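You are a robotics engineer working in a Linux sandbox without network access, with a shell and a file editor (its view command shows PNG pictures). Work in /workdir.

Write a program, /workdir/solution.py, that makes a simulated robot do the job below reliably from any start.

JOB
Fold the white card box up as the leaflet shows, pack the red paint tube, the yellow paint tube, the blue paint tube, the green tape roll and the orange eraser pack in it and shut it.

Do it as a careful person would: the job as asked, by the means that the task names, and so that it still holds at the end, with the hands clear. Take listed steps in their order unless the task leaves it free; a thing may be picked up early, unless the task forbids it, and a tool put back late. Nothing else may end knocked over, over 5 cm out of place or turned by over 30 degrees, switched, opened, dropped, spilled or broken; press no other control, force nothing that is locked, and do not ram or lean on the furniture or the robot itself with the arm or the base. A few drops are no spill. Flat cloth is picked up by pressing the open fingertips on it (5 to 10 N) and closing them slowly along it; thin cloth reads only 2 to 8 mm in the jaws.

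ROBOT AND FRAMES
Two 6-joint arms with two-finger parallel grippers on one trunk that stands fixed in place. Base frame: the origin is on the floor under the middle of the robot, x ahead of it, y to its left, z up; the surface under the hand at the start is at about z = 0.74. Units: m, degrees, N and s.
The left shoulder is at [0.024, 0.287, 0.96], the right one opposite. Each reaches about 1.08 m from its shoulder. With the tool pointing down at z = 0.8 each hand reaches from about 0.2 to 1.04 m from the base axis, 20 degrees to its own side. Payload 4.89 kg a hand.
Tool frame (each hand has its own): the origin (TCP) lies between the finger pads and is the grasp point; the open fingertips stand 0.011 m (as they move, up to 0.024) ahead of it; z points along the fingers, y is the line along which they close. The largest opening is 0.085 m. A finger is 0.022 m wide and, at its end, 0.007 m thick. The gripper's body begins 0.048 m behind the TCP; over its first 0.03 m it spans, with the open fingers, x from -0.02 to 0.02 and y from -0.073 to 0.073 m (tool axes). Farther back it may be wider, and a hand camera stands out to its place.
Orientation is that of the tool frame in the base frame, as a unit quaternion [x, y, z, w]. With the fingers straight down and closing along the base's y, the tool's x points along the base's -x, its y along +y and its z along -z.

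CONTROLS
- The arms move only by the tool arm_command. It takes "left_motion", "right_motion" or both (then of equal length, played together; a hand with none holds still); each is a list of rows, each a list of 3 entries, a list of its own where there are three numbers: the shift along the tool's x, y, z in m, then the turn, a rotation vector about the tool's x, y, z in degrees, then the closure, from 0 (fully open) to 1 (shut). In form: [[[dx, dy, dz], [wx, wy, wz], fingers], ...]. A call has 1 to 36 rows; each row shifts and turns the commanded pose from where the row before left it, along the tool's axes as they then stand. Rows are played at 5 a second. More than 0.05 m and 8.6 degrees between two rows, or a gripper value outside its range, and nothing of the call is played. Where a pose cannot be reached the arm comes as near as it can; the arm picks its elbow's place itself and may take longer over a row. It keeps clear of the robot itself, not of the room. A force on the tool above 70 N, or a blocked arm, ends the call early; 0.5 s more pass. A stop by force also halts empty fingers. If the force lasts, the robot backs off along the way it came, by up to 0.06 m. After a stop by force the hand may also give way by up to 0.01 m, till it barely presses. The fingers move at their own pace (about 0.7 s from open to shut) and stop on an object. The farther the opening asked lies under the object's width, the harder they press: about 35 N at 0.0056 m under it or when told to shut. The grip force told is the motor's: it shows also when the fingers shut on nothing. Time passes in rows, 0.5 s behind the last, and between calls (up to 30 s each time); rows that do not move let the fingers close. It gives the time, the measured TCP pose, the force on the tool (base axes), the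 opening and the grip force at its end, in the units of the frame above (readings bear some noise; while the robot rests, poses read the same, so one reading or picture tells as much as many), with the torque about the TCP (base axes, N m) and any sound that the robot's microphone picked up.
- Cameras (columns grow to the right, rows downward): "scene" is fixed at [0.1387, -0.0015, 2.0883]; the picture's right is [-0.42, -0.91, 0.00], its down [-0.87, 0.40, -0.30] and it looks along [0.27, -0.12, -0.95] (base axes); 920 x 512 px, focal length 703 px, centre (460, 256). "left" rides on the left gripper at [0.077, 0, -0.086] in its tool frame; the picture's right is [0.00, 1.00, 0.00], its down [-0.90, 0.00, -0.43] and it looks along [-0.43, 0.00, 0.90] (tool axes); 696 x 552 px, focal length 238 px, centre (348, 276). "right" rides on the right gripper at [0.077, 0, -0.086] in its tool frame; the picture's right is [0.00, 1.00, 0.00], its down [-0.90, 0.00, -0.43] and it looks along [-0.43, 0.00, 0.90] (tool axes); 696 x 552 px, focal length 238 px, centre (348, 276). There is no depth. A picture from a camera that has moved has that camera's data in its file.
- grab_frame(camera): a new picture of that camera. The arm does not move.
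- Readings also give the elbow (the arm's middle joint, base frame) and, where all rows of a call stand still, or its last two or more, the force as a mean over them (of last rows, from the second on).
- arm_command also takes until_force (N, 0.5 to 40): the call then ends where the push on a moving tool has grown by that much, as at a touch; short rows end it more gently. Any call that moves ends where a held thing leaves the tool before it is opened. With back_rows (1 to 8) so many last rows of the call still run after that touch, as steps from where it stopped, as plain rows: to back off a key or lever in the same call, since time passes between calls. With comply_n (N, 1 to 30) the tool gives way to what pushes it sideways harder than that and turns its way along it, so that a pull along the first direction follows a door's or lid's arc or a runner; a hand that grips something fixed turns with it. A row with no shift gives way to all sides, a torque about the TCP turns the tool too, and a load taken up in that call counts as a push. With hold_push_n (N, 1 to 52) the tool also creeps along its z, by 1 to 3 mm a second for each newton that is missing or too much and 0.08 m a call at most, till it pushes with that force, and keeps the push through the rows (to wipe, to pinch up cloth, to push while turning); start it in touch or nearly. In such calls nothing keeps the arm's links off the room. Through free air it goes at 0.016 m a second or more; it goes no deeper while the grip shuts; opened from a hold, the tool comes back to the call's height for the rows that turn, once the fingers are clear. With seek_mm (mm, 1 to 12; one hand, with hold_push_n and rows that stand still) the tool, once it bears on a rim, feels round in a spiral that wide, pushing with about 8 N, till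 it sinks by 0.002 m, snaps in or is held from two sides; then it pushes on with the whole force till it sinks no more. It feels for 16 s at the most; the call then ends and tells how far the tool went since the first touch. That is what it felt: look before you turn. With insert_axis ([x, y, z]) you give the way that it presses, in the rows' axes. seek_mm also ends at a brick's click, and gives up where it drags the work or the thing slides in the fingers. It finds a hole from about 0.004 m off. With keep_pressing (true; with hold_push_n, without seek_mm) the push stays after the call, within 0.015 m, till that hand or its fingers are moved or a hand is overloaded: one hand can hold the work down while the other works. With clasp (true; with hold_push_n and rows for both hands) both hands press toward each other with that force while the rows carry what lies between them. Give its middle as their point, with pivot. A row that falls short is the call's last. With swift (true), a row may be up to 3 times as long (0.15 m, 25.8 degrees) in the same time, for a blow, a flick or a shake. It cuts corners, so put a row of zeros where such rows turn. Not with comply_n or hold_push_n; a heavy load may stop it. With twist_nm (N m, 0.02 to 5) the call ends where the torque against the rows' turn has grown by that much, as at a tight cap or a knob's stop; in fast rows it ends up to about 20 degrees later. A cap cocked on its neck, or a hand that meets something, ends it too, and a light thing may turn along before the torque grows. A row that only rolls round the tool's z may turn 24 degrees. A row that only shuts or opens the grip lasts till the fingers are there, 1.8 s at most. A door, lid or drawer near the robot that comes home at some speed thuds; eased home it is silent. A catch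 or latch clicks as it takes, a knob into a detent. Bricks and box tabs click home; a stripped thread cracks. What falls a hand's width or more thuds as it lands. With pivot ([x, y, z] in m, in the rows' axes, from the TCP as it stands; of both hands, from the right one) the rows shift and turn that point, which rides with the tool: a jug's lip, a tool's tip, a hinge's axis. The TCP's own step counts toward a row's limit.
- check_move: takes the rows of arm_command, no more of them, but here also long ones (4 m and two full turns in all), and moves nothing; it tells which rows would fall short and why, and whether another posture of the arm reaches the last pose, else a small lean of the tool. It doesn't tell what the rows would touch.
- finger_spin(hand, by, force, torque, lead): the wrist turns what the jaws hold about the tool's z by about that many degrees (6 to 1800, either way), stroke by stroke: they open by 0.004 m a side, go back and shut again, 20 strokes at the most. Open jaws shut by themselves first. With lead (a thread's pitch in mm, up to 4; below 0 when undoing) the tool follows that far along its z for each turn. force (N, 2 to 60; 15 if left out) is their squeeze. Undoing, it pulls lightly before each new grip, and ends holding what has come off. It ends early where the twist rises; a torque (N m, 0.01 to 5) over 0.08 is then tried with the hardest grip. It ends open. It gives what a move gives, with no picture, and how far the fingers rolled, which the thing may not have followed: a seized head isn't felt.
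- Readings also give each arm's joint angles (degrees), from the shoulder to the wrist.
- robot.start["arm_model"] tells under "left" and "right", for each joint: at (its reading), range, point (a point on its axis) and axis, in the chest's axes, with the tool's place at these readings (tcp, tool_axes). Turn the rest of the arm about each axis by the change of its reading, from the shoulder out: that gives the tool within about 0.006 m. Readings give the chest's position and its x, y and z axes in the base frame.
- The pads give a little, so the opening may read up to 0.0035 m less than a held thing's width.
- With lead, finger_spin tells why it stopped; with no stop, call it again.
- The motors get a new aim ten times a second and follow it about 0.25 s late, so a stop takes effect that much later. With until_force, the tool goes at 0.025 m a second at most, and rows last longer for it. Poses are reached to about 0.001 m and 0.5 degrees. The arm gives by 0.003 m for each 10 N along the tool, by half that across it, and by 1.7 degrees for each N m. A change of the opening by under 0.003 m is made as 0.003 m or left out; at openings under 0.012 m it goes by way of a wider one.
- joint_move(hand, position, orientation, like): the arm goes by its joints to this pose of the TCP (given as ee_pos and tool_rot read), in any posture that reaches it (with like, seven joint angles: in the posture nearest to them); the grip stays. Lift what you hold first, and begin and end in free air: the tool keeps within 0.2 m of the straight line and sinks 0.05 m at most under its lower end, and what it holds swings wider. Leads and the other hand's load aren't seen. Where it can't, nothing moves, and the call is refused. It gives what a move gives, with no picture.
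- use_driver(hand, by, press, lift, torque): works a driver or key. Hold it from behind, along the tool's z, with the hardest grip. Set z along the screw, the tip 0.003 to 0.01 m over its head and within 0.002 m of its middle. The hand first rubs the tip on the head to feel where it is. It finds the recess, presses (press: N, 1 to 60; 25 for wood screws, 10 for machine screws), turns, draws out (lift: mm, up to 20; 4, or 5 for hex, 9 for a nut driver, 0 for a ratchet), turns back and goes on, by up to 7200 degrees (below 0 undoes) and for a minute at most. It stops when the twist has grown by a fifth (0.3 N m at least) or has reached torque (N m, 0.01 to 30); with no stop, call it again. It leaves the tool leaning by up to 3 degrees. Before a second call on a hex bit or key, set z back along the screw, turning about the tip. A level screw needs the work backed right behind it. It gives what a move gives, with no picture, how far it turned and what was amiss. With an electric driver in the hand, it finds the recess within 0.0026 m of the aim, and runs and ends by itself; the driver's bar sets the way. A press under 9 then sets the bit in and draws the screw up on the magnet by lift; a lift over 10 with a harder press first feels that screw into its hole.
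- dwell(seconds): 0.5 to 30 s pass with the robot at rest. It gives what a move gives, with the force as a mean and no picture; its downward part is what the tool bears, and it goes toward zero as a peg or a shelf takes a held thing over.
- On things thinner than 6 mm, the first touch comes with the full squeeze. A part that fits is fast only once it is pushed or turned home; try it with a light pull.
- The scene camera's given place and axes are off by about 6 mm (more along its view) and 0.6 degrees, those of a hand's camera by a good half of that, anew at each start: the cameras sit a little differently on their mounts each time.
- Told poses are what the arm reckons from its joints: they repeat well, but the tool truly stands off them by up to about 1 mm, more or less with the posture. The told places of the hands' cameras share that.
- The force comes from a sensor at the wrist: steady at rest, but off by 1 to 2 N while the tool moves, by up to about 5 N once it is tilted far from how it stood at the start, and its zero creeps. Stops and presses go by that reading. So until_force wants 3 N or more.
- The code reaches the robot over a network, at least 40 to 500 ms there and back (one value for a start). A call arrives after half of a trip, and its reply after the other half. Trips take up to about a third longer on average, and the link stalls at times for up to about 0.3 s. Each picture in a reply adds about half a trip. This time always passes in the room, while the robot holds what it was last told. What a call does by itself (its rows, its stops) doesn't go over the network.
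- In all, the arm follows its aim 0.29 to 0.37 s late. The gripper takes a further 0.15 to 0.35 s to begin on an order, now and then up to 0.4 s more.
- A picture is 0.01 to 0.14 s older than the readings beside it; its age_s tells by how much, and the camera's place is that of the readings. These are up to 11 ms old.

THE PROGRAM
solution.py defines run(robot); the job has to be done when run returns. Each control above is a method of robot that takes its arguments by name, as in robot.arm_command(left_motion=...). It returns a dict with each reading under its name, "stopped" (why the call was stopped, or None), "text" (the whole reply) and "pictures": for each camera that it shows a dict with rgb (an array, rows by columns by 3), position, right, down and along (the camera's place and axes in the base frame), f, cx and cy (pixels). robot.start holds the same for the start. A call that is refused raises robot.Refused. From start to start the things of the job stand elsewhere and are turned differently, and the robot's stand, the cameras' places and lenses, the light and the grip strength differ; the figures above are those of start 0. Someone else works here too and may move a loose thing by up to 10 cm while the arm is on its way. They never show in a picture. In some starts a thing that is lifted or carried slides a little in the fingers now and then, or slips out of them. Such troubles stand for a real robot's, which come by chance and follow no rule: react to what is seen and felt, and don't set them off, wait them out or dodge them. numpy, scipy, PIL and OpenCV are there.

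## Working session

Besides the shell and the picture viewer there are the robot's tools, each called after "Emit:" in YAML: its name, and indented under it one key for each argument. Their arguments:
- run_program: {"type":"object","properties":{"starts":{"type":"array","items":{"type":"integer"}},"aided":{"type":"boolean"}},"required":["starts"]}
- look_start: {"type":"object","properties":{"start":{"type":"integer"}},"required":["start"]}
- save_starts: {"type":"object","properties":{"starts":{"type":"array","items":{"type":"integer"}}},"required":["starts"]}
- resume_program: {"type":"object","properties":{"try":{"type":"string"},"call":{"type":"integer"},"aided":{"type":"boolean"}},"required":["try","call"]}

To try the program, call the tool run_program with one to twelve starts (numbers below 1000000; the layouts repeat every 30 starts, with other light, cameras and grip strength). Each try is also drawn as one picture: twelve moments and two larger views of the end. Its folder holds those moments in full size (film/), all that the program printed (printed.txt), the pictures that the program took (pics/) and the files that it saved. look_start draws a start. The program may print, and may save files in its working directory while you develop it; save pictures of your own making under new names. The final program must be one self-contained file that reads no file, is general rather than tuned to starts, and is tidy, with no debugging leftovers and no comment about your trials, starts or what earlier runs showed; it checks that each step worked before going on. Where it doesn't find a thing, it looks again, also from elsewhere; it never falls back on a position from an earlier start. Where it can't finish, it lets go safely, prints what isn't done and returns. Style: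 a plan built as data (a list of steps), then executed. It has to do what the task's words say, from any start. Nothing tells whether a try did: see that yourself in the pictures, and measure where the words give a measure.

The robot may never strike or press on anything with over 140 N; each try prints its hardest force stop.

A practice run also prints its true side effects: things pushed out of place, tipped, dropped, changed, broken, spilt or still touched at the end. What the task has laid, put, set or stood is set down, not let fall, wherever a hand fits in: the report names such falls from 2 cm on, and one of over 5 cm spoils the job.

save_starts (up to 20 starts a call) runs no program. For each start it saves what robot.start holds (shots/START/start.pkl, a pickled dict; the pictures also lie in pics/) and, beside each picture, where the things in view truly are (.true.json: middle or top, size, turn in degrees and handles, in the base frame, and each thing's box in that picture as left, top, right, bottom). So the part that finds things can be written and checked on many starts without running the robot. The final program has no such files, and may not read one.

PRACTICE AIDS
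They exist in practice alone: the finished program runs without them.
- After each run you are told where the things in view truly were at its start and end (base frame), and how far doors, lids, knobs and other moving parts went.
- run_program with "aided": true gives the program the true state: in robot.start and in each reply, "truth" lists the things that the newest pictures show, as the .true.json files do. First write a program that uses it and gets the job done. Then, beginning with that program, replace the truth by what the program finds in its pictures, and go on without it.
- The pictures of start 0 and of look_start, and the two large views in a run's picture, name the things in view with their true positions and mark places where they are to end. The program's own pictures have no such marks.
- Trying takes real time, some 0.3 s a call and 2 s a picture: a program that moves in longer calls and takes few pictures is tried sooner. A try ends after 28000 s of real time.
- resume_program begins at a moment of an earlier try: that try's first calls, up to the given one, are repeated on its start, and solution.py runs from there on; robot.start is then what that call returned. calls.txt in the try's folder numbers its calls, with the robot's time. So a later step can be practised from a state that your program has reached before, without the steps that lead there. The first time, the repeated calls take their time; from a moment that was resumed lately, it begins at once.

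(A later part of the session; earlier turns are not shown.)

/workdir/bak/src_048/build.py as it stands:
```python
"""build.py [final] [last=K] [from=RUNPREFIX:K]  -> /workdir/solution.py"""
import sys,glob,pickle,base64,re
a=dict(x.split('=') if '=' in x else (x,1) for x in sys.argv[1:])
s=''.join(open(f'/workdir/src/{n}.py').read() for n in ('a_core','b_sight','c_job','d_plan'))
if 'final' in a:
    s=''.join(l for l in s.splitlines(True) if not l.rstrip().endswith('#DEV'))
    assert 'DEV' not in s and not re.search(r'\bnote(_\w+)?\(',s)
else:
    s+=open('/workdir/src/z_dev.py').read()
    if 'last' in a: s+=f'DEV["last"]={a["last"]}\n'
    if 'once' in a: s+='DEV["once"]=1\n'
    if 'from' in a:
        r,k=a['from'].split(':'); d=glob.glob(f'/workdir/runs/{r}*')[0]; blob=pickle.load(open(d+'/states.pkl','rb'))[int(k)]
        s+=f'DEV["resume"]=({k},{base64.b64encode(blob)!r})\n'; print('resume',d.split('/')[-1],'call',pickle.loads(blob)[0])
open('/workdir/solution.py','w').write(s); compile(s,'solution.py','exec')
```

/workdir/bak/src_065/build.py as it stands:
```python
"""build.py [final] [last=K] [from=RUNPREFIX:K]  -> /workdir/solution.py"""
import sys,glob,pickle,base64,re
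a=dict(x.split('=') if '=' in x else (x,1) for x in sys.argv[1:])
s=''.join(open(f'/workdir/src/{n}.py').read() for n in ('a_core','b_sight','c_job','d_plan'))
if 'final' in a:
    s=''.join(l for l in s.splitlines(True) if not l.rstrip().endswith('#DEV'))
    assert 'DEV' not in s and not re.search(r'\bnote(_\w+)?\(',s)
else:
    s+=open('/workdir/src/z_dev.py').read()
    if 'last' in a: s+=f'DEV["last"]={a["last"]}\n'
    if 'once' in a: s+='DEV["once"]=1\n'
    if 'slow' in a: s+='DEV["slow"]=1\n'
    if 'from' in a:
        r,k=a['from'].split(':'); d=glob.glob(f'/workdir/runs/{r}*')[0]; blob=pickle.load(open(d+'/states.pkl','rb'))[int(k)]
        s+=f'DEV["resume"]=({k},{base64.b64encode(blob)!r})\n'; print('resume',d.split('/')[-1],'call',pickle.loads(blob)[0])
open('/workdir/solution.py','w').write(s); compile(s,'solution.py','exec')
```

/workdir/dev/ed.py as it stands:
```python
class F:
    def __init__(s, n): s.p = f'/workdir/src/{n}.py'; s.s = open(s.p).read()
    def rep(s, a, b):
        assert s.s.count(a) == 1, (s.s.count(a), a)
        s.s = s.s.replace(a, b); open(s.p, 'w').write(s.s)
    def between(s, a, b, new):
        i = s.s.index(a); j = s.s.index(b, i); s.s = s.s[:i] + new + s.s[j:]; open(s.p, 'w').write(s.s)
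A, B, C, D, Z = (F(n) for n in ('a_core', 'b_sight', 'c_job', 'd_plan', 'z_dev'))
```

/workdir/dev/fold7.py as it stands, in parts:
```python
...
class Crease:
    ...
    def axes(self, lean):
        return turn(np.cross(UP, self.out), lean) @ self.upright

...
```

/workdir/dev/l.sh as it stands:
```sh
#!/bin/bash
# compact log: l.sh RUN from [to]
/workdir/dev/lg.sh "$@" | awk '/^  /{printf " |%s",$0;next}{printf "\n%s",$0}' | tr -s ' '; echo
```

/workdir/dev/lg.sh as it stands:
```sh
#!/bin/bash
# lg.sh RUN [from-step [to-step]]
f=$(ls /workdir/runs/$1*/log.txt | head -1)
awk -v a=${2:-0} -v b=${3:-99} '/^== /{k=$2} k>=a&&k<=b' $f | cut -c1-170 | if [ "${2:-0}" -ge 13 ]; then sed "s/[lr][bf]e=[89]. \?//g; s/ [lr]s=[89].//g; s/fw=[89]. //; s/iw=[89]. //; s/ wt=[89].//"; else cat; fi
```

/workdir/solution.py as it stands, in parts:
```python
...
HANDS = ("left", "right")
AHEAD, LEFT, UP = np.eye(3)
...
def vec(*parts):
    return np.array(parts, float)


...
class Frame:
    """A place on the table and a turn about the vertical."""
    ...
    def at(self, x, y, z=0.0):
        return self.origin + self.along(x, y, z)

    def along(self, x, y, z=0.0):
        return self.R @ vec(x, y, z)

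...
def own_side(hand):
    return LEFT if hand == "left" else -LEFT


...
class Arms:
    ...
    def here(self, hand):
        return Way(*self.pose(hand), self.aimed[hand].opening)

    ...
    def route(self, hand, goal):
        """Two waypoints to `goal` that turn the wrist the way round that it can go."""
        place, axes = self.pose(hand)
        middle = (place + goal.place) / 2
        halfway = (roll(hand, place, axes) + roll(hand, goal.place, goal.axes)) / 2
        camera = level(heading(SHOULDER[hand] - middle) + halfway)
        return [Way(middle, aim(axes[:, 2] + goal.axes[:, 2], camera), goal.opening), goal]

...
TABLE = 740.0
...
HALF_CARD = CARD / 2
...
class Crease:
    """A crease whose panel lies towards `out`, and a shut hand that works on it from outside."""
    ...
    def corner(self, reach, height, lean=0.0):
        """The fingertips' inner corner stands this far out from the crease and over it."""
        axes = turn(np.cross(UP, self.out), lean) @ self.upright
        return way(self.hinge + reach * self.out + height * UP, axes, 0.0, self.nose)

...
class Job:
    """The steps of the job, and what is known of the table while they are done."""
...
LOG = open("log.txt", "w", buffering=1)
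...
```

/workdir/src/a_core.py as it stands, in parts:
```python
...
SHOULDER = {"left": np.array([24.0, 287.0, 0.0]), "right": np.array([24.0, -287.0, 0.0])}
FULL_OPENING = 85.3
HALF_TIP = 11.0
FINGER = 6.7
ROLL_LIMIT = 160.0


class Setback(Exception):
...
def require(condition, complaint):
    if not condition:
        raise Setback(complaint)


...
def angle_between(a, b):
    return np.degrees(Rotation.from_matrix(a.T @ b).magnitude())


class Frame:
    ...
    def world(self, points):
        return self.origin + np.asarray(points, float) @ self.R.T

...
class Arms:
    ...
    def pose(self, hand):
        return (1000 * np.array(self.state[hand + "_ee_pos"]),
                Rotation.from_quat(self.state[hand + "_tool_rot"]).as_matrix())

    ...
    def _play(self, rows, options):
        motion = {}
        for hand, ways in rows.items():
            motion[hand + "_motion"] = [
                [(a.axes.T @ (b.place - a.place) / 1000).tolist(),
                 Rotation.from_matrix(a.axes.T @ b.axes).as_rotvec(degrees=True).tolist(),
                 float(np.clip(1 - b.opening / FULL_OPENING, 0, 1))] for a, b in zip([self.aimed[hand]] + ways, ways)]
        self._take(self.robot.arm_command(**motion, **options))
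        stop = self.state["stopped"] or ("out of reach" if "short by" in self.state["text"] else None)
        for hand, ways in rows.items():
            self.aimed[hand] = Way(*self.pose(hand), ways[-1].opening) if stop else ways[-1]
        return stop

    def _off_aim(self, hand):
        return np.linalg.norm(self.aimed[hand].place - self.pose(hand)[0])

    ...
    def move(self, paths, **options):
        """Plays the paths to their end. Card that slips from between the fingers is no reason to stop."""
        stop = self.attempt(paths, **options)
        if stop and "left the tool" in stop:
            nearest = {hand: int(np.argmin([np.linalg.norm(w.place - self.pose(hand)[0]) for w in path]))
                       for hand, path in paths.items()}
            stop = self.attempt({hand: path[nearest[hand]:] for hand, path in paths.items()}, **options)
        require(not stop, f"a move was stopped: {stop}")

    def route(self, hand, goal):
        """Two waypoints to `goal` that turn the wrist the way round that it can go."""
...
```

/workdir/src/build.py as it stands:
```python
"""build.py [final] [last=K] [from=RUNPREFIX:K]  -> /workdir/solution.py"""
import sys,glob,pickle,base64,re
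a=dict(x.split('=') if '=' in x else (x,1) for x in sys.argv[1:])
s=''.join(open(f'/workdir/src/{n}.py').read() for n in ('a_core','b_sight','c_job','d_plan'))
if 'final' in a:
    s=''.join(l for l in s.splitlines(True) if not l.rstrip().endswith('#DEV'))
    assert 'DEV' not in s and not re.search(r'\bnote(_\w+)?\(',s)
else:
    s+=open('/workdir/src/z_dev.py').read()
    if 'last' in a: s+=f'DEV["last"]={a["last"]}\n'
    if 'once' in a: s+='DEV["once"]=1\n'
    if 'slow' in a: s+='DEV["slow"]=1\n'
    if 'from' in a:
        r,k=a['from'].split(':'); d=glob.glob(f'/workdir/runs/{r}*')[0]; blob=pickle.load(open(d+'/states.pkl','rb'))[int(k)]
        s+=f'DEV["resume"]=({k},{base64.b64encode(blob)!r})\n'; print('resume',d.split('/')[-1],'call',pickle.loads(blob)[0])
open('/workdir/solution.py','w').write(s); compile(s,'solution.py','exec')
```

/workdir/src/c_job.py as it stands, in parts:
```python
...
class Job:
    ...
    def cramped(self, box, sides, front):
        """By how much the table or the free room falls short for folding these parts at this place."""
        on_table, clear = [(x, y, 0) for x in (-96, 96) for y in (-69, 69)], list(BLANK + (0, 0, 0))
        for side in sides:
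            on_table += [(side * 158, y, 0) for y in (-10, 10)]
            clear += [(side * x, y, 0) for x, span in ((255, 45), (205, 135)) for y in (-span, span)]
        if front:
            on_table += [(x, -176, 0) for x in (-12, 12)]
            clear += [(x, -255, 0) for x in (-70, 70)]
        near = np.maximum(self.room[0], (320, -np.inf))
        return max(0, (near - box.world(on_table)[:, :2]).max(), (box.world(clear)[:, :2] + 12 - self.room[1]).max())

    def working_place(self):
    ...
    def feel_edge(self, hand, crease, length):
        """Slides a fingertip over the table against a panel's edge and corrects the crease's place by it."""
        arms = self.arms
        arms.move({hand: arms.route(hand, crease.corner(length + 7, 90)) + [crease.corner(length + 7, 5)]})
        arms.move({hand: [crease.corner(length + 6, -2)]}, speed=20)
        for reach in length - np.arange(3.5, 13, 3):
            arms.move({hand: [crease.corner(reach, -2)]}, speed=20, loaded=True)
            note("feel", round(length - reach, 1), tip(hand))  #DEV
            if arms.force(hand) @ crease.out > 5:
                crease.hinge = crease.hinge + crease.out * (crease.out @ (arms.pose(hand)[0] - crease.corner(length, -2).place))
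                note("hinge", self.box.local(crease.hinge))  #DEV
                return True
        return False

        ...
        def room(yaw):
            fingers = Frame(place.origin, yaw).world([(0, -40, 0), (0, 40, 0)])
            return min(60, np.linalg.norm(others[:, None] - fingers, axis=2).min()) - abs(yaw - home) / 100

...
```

```bash
cd /workdir; dev/l.sh 070_start36 4 11 | cut -c1-190 | head -150
```

```text
== 4 stand the first side up @call 62 t=100
[65] sight 0.6 n137/136 eig52 bare0.00 bloat-0.16 rms0.24 | true (1.4 -0.8 -0.4) 
[68] hold left l tip(-15.7 0.6 8.5) e(-3.1 2.5 11.1) F(-4.0 -3.3 33.8) w0.0
[70] sight 0.1 n137/136 eig52 bare0.00 bloat-0.08 rms0.20 | true (1.4 -0.7 -0.5) 
[73] feel 3.5 r tip(153.1 0.1 0.3) e(3.8 0.2 0.8) F(16.1 1.9 3.3) w0.0
[73] hinge [96.8 -0. 1.5]
[74] first r tip(148.2 0.2 17.3) e(5.5 0.4 0.8) F(19.2 -0.3 3.0) w0.0 | true (0.2 0.0 -0.5) rs=25
[76] second r tip(138.3 -0.7 24.4) e(1.1 -0.8 -1.2) F(3.7 0.3 -3.2) w0.0 | true (0.2 0.0 -0.5) rs=45
[78] over r tip(73.6 0.0 20.3) e(0.9 0.1 2.3) F(5.1 -0.2 6.2) w0.0 | true (0.2 0.0 -0.5) rbe=-49 rfe=-49 rs=152
[80] resistance 7.8 | true (0.2 0.0 -0.5) rbe=-25 rfe=-25 rs=89
== 5 make room for the other folds @call 80 t=141
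== 6 stand the second side up @call 80 t=141
[84] sight 0.9 n138/136 eig53 bare0.00 bloat-0.39 rms0.17 | true (-0.2 -0.4 -0.4) rbe=-25 rfe=-25 rs=89
[87] hold right r tip(15.7 -0.3 8.7) e(1.5 0.7 11.2) F(5.5 -1.5 24.0) w0.0
[89] sight 0.3 n138/137 eig53 bare0.00 bloat-0.45 rms0.21 | true (-0.0 -0.6 -0.4) rbe=-25 rfe=-25 rs=89
[92] feel 3.5 l tip(-152.6 0.3 0.2) e(-3.3 0.3 0.7) F(-8.9 -0.5 1.2) w0.0
[92] hinge [-96.3 0. 1.5]
[93] first l tip(-146.3 0.6 17.3) e(-4.1 0.6 0.9) F(-11.3 0.4 0.7) w0.0 | true (1.9 -0.1 -0.4) ls=25 rbe=-25 rfe=-25 rs=89
[95] second l tip(-137.2 0.0 25.1) e(-0.5 -0.1 -0.5) F(-2.6 -0.7 -2.4) w0.0 | true (1.9 -0.1 -0.4) ls=45 rbe=-25 rfe=-25 rs=89
[97] over l tip(-73.0 0.7 20.3) e(-0.6 0.5 2.3) F(-5.5 0.2 6.9) w0.0 | true (1.9 -0.1 -0.4) lbe=-45 lfe=-45 ls=151 rbe=-25 rfe=-25 rs=89
[99] resistance 8.5 | true (1.0 -0.3 -0.4) lbe=-22 lfe=-22 ls=88 rbe=-25 rfe=-25 rs=89
== 7 fold the second side's back ear in @call 99 t=184
[104] ear l tip(-74.1 39.0 18.3) e(0.4 0.3 0.6) F(0.4 0.3 0.4) w0.0 | true (1.0 -0.3 0.6) lbe=160 lfe=-22 ls=81 rbe=-25 rfe=-25 rs=89
[107] bare 1.0 1.0 | true (1.0 -0.3 0.6) lbe=94 ls=81 rbe=-25 rfe=-25 rs=89
== 8 fold the second side's front ear in @call 107 t=202
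[112] ear l tip(-71.0 -42.6 17.5) e(-0.3 -0.2 -0.8) F(-0.0 0.2 0.6) w0.0 | true (1.0 -0.3 0.6) lbe=94 lfe=154 ls=83 rbe=-25 rfe=-25 rs=89
[115] bare 1.0 1.0 | true (-0.0 -0.6 0.6) lbe=94 lfe=90 ls=82 rbe=-25 rfe=-25 rs=89
== 9 fold the first side's back ear in @call 115 t=222
[119] sight 1.6 n89/97 eig23 bare0.00 bloat0.28 rms0.21 | true (1.9 -0.6 0.2) lbe=94 lfe=90 ls=82 rbe=-25 rs=89
[122] hold left l tip(-15.6 0.2 8.5) e(-2.0 2.4 11.2) F(-1.9 -1.6 31.7) w0.0
[124] sight 0.2 n89/97 eig23 bare0.00 bloat0.24 rms0.19 | true (1.7 -0.6 0.2) lbe=94 lfe=90 ls=82 rbe=-25 rs=89
[127] ear r tip(74.6 38.5 17.5) e(-0.2 -0.1 -0.2) F(-0.3 1.0 0.2) w0.0 | true (1.7 -0.6 0.2) lbe=94 lfe=90 ls=82 rbe=159 rfe=-25 rs=83
[130] bare 1.0 1.0 | true (1.7 -0.6 0.2) lbe=94 lfe=90 ls=82 rbe=93 rs=82
== 10 fold the first side's front ear in @call 130 t=250
[135] ear r tip(70.3 -42.6 18.6) e(-0.5 -0.0 0.3) F(0.1 0.1 0.2) w0.0 | true (1.7 -0.6 0.2) lbe=94 lfe=90 ls=82 rbe=93 rfe=150 rs=83
[138] bare 1.0 1.0 | true (1.7 -0.6 0.2) lbe=94 lfe=90 ls=82 rbe=93 rfe=88 rs=82
== 11 fold and lock the front wall @call 138 t=269
[142] sight 2.5 n100/107 eig22 bare0.00 bloat0.01 rms0.29 | true (-0.0 -0.9 0.4) lbe=94 lfe=90 ls=82 rbe=93 rfe=88 rs=82
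[145] hold right r tip(38.7 0.6 6.8) e(-1.0 3.7 11.2) F(-0.5 2.4 25.5) w0.0
[147] sight 0.1 n92/108 eig21 bare0.00 bloat0.07 rms0.32 | true (-0.1 -0.8 0.4) lbe=94 lfe=90 ls=82 rbe=93 rfe=88 rs=82
[150] feel 3.5 l tip(0.2 -175.2 0.1) e(0.2 -3.2 0.6) F(1.2 -12.0 6.6) w0.0
[150] hinge [ -0. -68.7 1.5]
[151] first l tip(-0.6 -158.8 39.8) e(-0.6 -1.3 0.4) F(0.2 -7.7 3.3) w0.0 | true (-0.5 1.1 -0.6) fw=7 iw=15 lbe=94 lfe=90 rbe=93 rfe=88 rs=82 wt=25
[153] second l tip(-0.6 -139.2 55.4) e(-0.7 -0.0 -0.1) F(1.1 -2.8 0.1) w0.0 | true (-0.5 1.1 -0.6) fw=29 iw=11 lbe=94 lfe=90 rbe=93 rfe=88 rs=82 wt=25
[157] !! left hand out of reach, approached as far as the arm can: row 8 (row 8: the arm would meet the robot's body; short by 0.002 m and 7.0 degrees)
[157] FAILED a move was stopped: out of reach
[162] sight None n65/74 eig3 bare0.00 bloat-0.25 rms0.25 | true (-0.1 -0.8 -0.6) fw=23 iw=1 lbe=94 lfe=90 rbe=93 rfe=88 rs=82 wt=11
[165] sight None n31/34 eig2 bare0.00 bloat-0.02 rms0.14 | true (-0.1 -0.8 -0.6) fw=23 lbe=94 lfe=90 ls=82 rbe=93 rfe=88 rs=82
[174] hold right r tip(38.5 0.5 7.0) e(-1.6 3.5 11.3) F(-2.2 1.8 25.7) w0.0
[176] sight None n53/72 eig3 bare0.00 bloat-0.17 rms0.31 | true (0.1 -1.8 -0.3) fw=23 lbe=94 lfe=90 ls=82 rbe=93 rfe=88 rs=82 wt=11
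[179] feel 3.5 l tip(-0.6 -170.8 -0.1) e(-0.5 0.9 0.4) F(0.1 0.3 2.7) w0.0
[180] feel 6.5 l tip(-0.6 -168.2 0.0) e(-0.5 0.5 0.5) F(-1.5 -0.7 2.8) w0.0
[181] feel 9.5 l tip(-0.5 -167.2 0.7) e(-0.4 -1.5 1.2) F(-1.0 -8.4 5.7) w0.0
[181] hinge [ 0. -61. 1.5]
[182] first l tip(-1.0 -149.1 39.3) e(-1.0 0.6 -0.1) F(0.5 -0.3 0.0) w0.0 | true (0.1 -1.8 -0.3) fw=35 iw=2 lbe=94 lfe=90 rbe=93 rfe=88 rs=82 wt=12
[184] second l tip(0.5 -131.6 56.0) e(0.5 -0.3 0.4) F(-0.2 0.1 -0.3) w0.0 | true (0.1 -1.8 -0.3) fw=44 iw=4 lbe=94 lfe=90 rbe=93 rfe=88 rs=82 wt=15
[188] !! left hand out of reach, approached as far as the arm can: row 8 (row 8: the arm would meet the robot's body; short by 0.001 m and 4.0 degrees)
[188] FAILED a move was stopped: out of reach
[193] sight 4.0 n67/74 eig3 bare0.00 bloat-0.17 rms0.25 | true (-1.2 -0.8 -0.3) fw=30 iw=1 lbe=94 lfe=90 rbe=93 rfe=88 rs=82 wt=11
[196] hold right r tip(37.8 1.1 6.7) e(-1.4 4.3 11.1) F(-0.2 4.2 27.1) w0.0
[198] sight None n60/74 eig3 bare0.00 bloat-0.35 rms0.28 | true (-1.4 0.2 -0.3) fw=30 lbe=94 lfe=90 ls=82 rbe=93 rfe=88 rs=82 wt=11
[201] feel 3.5 l tip(0.2 -171.1 -0.1) e(0.1 0.5 0.4) F(0.3 0.6 2.1) w0.0
[202] feel 6.5 l tip(0.2 -168.2 -0.2) e(0.1 0.4 0.3) F(-0.5 -1.3 6.1) w0.0
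[203] feel 9.5 l tip(0.0 -165.3 0.1) e(-0.1 0.3 0.6) F(-0.7 0.3 1.5) w0.0
[204] feel 12.5 l tip(0.0 -162.1 0.0) e(-0.0 0.5 0.5) F(0.4 0.4 2.8) w0.0
[205] second l tip(0.5 -139.3 55.0) e(0.5 0.1 -0.5) F(0.3 0.1 -0.1) w0.0 | true (-1.2 -0.8 -0.3) fw=41 iw=2 lbe=94 lfe=90 rbe=93 rfe=88 rs=82 wt=12
[209] !! left hand out of reach, approached as far as the arm can: row 8 (row 8: the arm would meet the robot's body; short by 0.002 m and 7.0 degrees)
[209] FAILED a move was stopped: out of reach
[214] sight None n63/72 eig3 bare0.00 bloat-0.12 rms0.25 | true (0.0 -1.5 -0.3) fw=30 iw=1 lbe=94 lfe=90 rbe=93 rfe=88 rs=82 wt=11
[217] sight None n33/35 eig2 bare0.00 bloat-0.13 rms0.21 | true (0.0 -1.5 -0.3) fw=30 lbe=94 lfe=90 ls=82 rbe=93 rfe=88 rs=82
[226] hold right r tip(38.5 1.5 6.9) e(-0.9 3.6 11.3) F(0.1 2.4 25.2) w0.0
[228] sight None n55/72 eig3 bare0.00 bloat-0.33 rms0.30 | true (0.7 -2.2 -0.2) fw=30 lbe=94 lfe=90 ls=82 rbe=93 rfe=88 rs=82 wt=11
[231] !! stopped in row 3 (left hand): the force on the tool passed its limit at 70 N (the readings are from after the stop); the commanded pose is now the mea 
[231] restore right
[232] FAILED a move was stopped: stopped in row 3 (left hand): the force on the tool passed its limit at 70 N (the readings are from after the stop); the commanded pose i
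```

```bash
cd /workdir; ls runs/070_start36; sed -n '225,236p' runs/070_start36/calls.txt | cut -c1-600; head -12 runs/070_start36/log.txt | cut -c1-200; cat dev/reach.py | head -60
```

```text
calls.txt
film
film.png
log.txt
pics
printed.txt
solution.py
states.pkl
225 422.4 s arm_command
226 423.3 s arm_command
227 424.4 s dwell
228 424.5 s grab_frame
229 428.2 s arm_command
230 429.3 s arm_command
231 430.6 s arm_command
232 431.9 s arm_command
233 433.2 s arm_command
234 434.4 s arm_command
== 0 find the blank @call 0 t=0
[5] room [ 304.1 -261.5  832.1  486.5]
      true (3.7 -4.4 -0.5)  
== 1 set up the left camera @call 5 t=6
[14] mount left [-0.02, -0.41, 0.02, -0.61, 2.17, 2.3] n506/519 eig181 bare0.00 bloat-0.14 rms0.23
      true (0.1 -0.9 -0.4)  
== 2 set up the right camera @call 14 t=19
[23] mount right [0.28, 0.18, 0.05, 0.52, 2.35, 6.13] n444/455 eig155 bare0.00 bloat0.18 rms0.18
      true (1.0 -1.0 -0.5)  
== 3 clear the way for folding @call 23 t=34
       red  (384.1 354.5 296.0) 0.45 true (-2.7 -2.2 -3.0) z0 tilt0
       yel  (682.1 317.5 290.0) 0.46 true (-2.4 0.7 -1.0) z0 tilt0
import numpy as np
def ik(hand, place, axes):
    """(reach margin mm, joint4 point, wrist centre, joint5 angle from 90)"""
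    s = 1 if hand == 'right' else -1
    base = np.array([60., -420. * s, 960.]); z = axes[:, 2]
    W = place - 242 * z; d = W - base; r = np.hypot(*d[:2])
    q1 = np.arctan2(d[1], d[0]) - s * np.arcsin(134 / r)
    u = np.array([np.cos(q1), np.sin(q1), 0]); v = np.array([-np.sin(q1), np.cos(q1), 0])
    a5 = np.cross(z, v); a5 /= np.linalg.norm(a5)
    P = W - 100 * a5; e = P - base
    return 816.5 - np.hypot(e @ u, e[2]), P, W, np.degrees(np.arcsin(z @ v))
```

```bash
cd /workdir; python3 src/build.py >/dev/null; cat >> solution.py <<'E'

def run(robot):
    import re
    job = Job(robot); arms = job.arms
    first = True
    for yaw in (-130, -110, -90, -70, -50):
        box0 = Frame((0, 0, TABLE), yaw)
        choices = [(hand, np.sign(box0.along(1, 0) @ (own_side(hand) - 0.8 * AHEAD))) for hand in HANDS[::-1]]
        hand, side = max(choices, key=lambda choice: own_side(choice[0]) @ box0.along(0.4 * choice[1], -1))
        for y in range(-300, 301, 50):
            rows = []; xs = list(range(440, 290, -10)); ways = []
            for x in xs:
                box = Frame(vec(x, y, TABLE) - box0.along(0, -176), yaw)
                fold = Crease(box.at(24 * side, -69, HALF_CARD), box.along(0, -1), box.along(side, 0))
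                ways.append(fold.corner(112, 20, 20))
            path = arms.route(hand, ways[0]) + ways[1:]
            prev = arms.here(hand)
            for b in path:
                rows.append([(prev.axes.T @ (b.place - prev.place) / 1000).tolist(), Rotation.from_matrix(prev.axes.T @ b.axes).as_rotvec(degrees=True).tolist(), 1.0]); prev = b
            rep = robot.check_move(**{hand + "_motion": rows})
            t = rep["text"]
            if first: print(t[:600], file=LOG); first = False
            bad = [int(n) for n in re.findall(r"row (\d+)", t)]
            print(yaw, hand, side, y, [xs[n - 2] if n > 1 else "r" for n in sorted(set(bad))][:3], "body" in t, t[:0], file=LOG)
E
cp solution.py dev/x_probe.py
```

```text
(no output)
```

Emit:
run_program:
  starts: [36]

```text
start 36: the program ran to its end; ended at 7 s after 65 calls; force stops 0; side effects: none; picture: runs/071_start36/film.png
truly, at the start (base frame, m): white card box middle [0.495, 0.14, 0.741], turned -104.0 degrees; red paint tube middle [0.381, 0.356, 0.75], turned -67.0 degrees; white card box inside top [0.497, 0.14, 0.743], turned -104.0 degrees; yellow paint tube middle [0.682, 0.32, 0.75], turned -71.0 degrees; blue paint tube middle [0.601, 0.427, 0.75], turned 3.0 degrees; green tape roll middle [0.359, -0.057, 0.749], turned 152.0 degrees; orange eraser pack middle [0.449, -0.129, 0.749], turned -76.0 degrees; brass post bar middle [0.592, 0.512, 0.778], turned -90.0 degrees; white card box right back ear middle [0.556, 0.003, 0.741], turned to 0.0 degrees (shut 90.0, open 0.0); white card box right lid wing middle [0.646, -0.008, 0.741], turned to 0.0 degrees (shut 90.0, open 0.0); leather washer middle [0.535, 0.512, 0.758], turned 90.0 degrees; white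 card box right side middle [0.467, 0.025, 0.741], turned to 0.0 degrees (shut 90.0, open 0.0); leather washer middle [0.485, 0.512, 0.758], turned 90.0 degrees; white card box lid middle [0.669, 0.099, 0.741], turned to -0.0 degrees (shut 90.0, open 0.0); white card box back wall middle [0.584, 0.119, 0.741], turned to -0.0 degrees (shut 90.0, open 0.0); fittings board middle [0.495, 0.512, 0.749], turned -90.0 degrees
truly, at the end (base frame, m): white card box middle [0.495, 0.14, 0.741], turned -104.0 degrees; red paint tube middle [0.381, 0.356, 0.75], turned -67.0 degrees; white card box inside top [0.497, 0.14, 0.743], turned -104.0 degrees; yellow paint tube middle [0.682, 0.32, 0.75], turned -71.0 degrees; blue paint tube middle [0.601, 0.427, 0.75], turned 3.0 degrees; green tape roll middle [0.359, -0.057, 0.749], turned 152.0 degrees; orange eraser pack middle [0.449, -0.129, 0.749], turned -76.0 degrees; brass post bar middle [0.592, 0.512, 0.778], turned -90.0 degrees; white card box right back ear middle [0.556, 0.003, 0.741], turned to 0.0 degrees (shut 90.0, open 0.0); white card box right lid wing middle [0.646, -0.008, 0.741], turned to 0.0 degrees (shut 90.0, open 0.0); leather washer middle [0.535, 0.512, 0.758], turned 90.0 degrees; white card box right side middle [0.467, 0.025, 0.741], turned to 0.0 degrees (shut 90.0, open 0.0); leather washer middle [0.485, 0.512, 0.758], turned 90.0 degrees; white card box lid middle [0.669, 0.099, 0.741], turned to -0.0 degrees (shut 90.0, open 0.0); white card box back wall middle [0.584, 0.119, 0.741], turned to -0.0 degrees (shut 90.0, open 0.0); fittings board middle [0.495, 0.512, 0.749], turned -90.0 degrees
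truly, parts that move: white card box right back ear turns from 90 (shut) to 0 (open) degrees: 0 at the start, 0 to 0 on the way, 0 at the end; white card box right lid wing turns from 90 (shut) to 0 (open) degrees: 0 at the start, 0 to 0 on the way, 0 at the end; white card box right side turns from 90 (shut) to 0 (open) degrees: 0 at the start, 0 to 0 on the way, 0 at the end; white card box lid turns from 90 (shut) to 0 (open) degrees: -0 at the start, -0 to -0 on the way, -0 at the end; white card box back wall turns from 90 (shut) to 0 (open) degrees: -0 at the start, -0 to -0 on the way, -0 at the end
```

```bash
cd /workdir; cat runs/071_start36/log.txt | cut -c1-300
```

```text
every row is in reach
-130 left -1.0 -300 [] False 
-130 left -1.0 -250 [] False 
-130 left -1.0 -200 [] False 
-130 left -1.0 -150 [] False 
-130 left -1.0 -100 [] False 
-130 left -1.0 -50 [] False 
-130 left -1.0 0 [] False 
-130 left -1.0 50 [] False 
-130 left -1.0 100 [] False 
-130 left -1.0 150 [330] True 
-130 left -1.0 200 [360] True 
-130 left -1.0 250 [380] True 
-130 left -1.0 300 [390] True 
-110 left -1.0 -300 [] False 
-110 left -1.0 -250 [] False 
-110 left -1.0 -200 [] False 
-110 left -1.0 -150 [] False 
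-110 left -1.0 -100 [] False 
-110 left -1.0 -50 [] False 
-110 left -1.0 0 [] False 
-110 left -1.0 50 [] False 
-110 left -1.0 100 [] False 
-110 left -1.0 150 [320] True 
-110 left -1.0 200 [370] True 
-110 left -1.0 250 [400] True 
-110 left -1.0 300 [410] True 
-90 right 1.0 -300 [420] True 
-90 right 1.0 -250 [390] True 
-90 right 1.0 -200 [350] True 
-90 right 1.0 -150 [] False 
-90 right 1.0 -100 [] False 
-90 right 1.0 -50 [] False 
-90 right 1.0 0 [] False 
-90 right 1.0 50 [] False 
-90 right 1.0 100 [] False 
-90 right 1.0 150 [] False 
-90 right 1.0 200 [] False 
-90 right 1.0 250 [320] False 
-90 right 1.0 300 [330] False 
-70 right 1.0 -300 [410] True 
-70 right 1.0 -250 [400] True 
-70 right 1.0 -200 [370] True 
-70 right 1.0 -150 [320] True 
-70 right 1.0 -100 [] False 
-70 right 1.0 -50 [] False 
-70 right 1.0 0 [] False 
-70 right 1.0 50 [] False 
-70 right 1.0 100 [] False 
-70 right 1.0 150 [] False 
-70 right 1.0 200 [] False 
-70 right 1.0 250 [] False 
-70 right 1.0 300 [310] False 
-50 right 1.0 -300 [390] True 
-50 right 1.0 -250 [380] True 
-50 right 1.0 -200 [360] True 
-50 right 1.0 -150 [330] True 
-50 right 1.0 -100 [] False 
-50 right 1.0 -50 [] False 
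-50 right 1.0 0 [] False 
-50 right 1.0 50 [] False 
-50 right 1.0 100 [] False 
-50 right 1.0 150 [] False 
-50 right 1.0 200 [] False 
-50 right 1.0 250 [] False 
-50 right 1.0 300 [] False 
```

```bash
cd /workdir; for r in 065 066 067 068 069 070; do cat runs/${r}_*/log.txt 2>/dev/null; done | grep -o "feel [0-9.]*" | sort | uniq -c; grep -B1 -A3 "feel 9.5" runs/06[89]*/log.txt runs/070*/log.txt | grep -v start36 | cut -c1-170 | head -60
```

```text
      3 feel 12.5
    118 feel 3.5
      6 feel 6.5
      4 feel 9.5
runs/069_start14/log.txt-[199] feel 6.5 r tip(51.7 283.2 2.2) e(-0.3 0.7 2.7) F(-0.8 1.5 1.8) w0.0
runs/069_start14/log.txt:[200] feel 9.5 r tip(51.0 280.1 2.4) e(-1.0 0.6 2.9) F(-0.7 2.0 1.7) w0.0
runs/069_start14/log.txt-[201] feel 12.5 r tip(50.9 277.0 2.4) e(-1.1 0.5 2.9) F(-0.6 1.2 1.4) w0.0
runs/069_start14/log.txt-[204] back
runs/069_start14/log.txt-      true (0.4 -2.0 0.3)  fw=89 iw=98 lbe=95 lfe=90 rbe=93 rfe=90 rs=90 wt=81
--
--
```

```bash
cd /workdir/dev; python3 - <<'E'
from ed import *
A.rep('''FULL_OPENING = 85.3''','''ARM_ROOTS = np.array([(60.0, 420.0), (60.0, -420.0)])
FULL_OPENING = 85.3''')
A.rep('''        """Plays the paths to their end. Card that slips from between the fingers is no reason to stop."""
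''','''        """Plays the paths to their end, or all but. Card that slips from between the fingers is no reason to stop."""
''')
A.rep('''        require(not stop, f"a move was stopped: {stop}")

    def route''','''        require(not stop or stop == OUT_OF_REACH and all(self._near(hand, path[-1]) for hand, path in paths.items()),
                f"a move was stopped: {stop}")

    def route''')
A.rep('''("out of reach" if "short by"''','''(OUT_OF_REACH if "short by"''')
A.rep('''ROLL_LIMIT = 160.0
''','''ROLL_LIMIT = 160.0
OUT_OF_REACH = "out of reach"
''')
A.rep('''    def _off_aim(self, hand):''','''    def _near(self, hand, waypoint):
        place, axes = self.pose(hand)
        return np.linalg.norm(place - waypoint.place) < 4 and angle_between(axes, waypoint.axes) < 10

    def _off_aim(self, hand):''')
C.rep('''        """By how much the table or the free room falls short for folding these parts at this place."""''',
'''        """By how much the table, the free room or the arms' own room falls short for folding these parts at this place."""''')
C.rep('''        near = np.maximum(self.room[0], (320, -np.inf))
        return max(0, (near - box.world(on_table)[:, :2]).max(), (box.world(clear)[:, :2] + 12 - self.room[1]).max())
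''','''        near, spots = np.maximum(self.room[0], (320, -np.inf)), box.world(on_table)[:, :2]
        return max(0, (near - spots).max(), 400 - np.linalg.norm(spots[:, None] - ARM_ROOTS, axis=2).min(),
                   (box.world(clear)[:, :2] + 12 - self.room[1]).max())
''')
C.rep('''for reach in length - np.arange(3.5, 13, 3):''','''for reach in (length - 3.5, length - 6.5):''')
E
cd ..; python3 src/build.py
```

```text
(no output)
```

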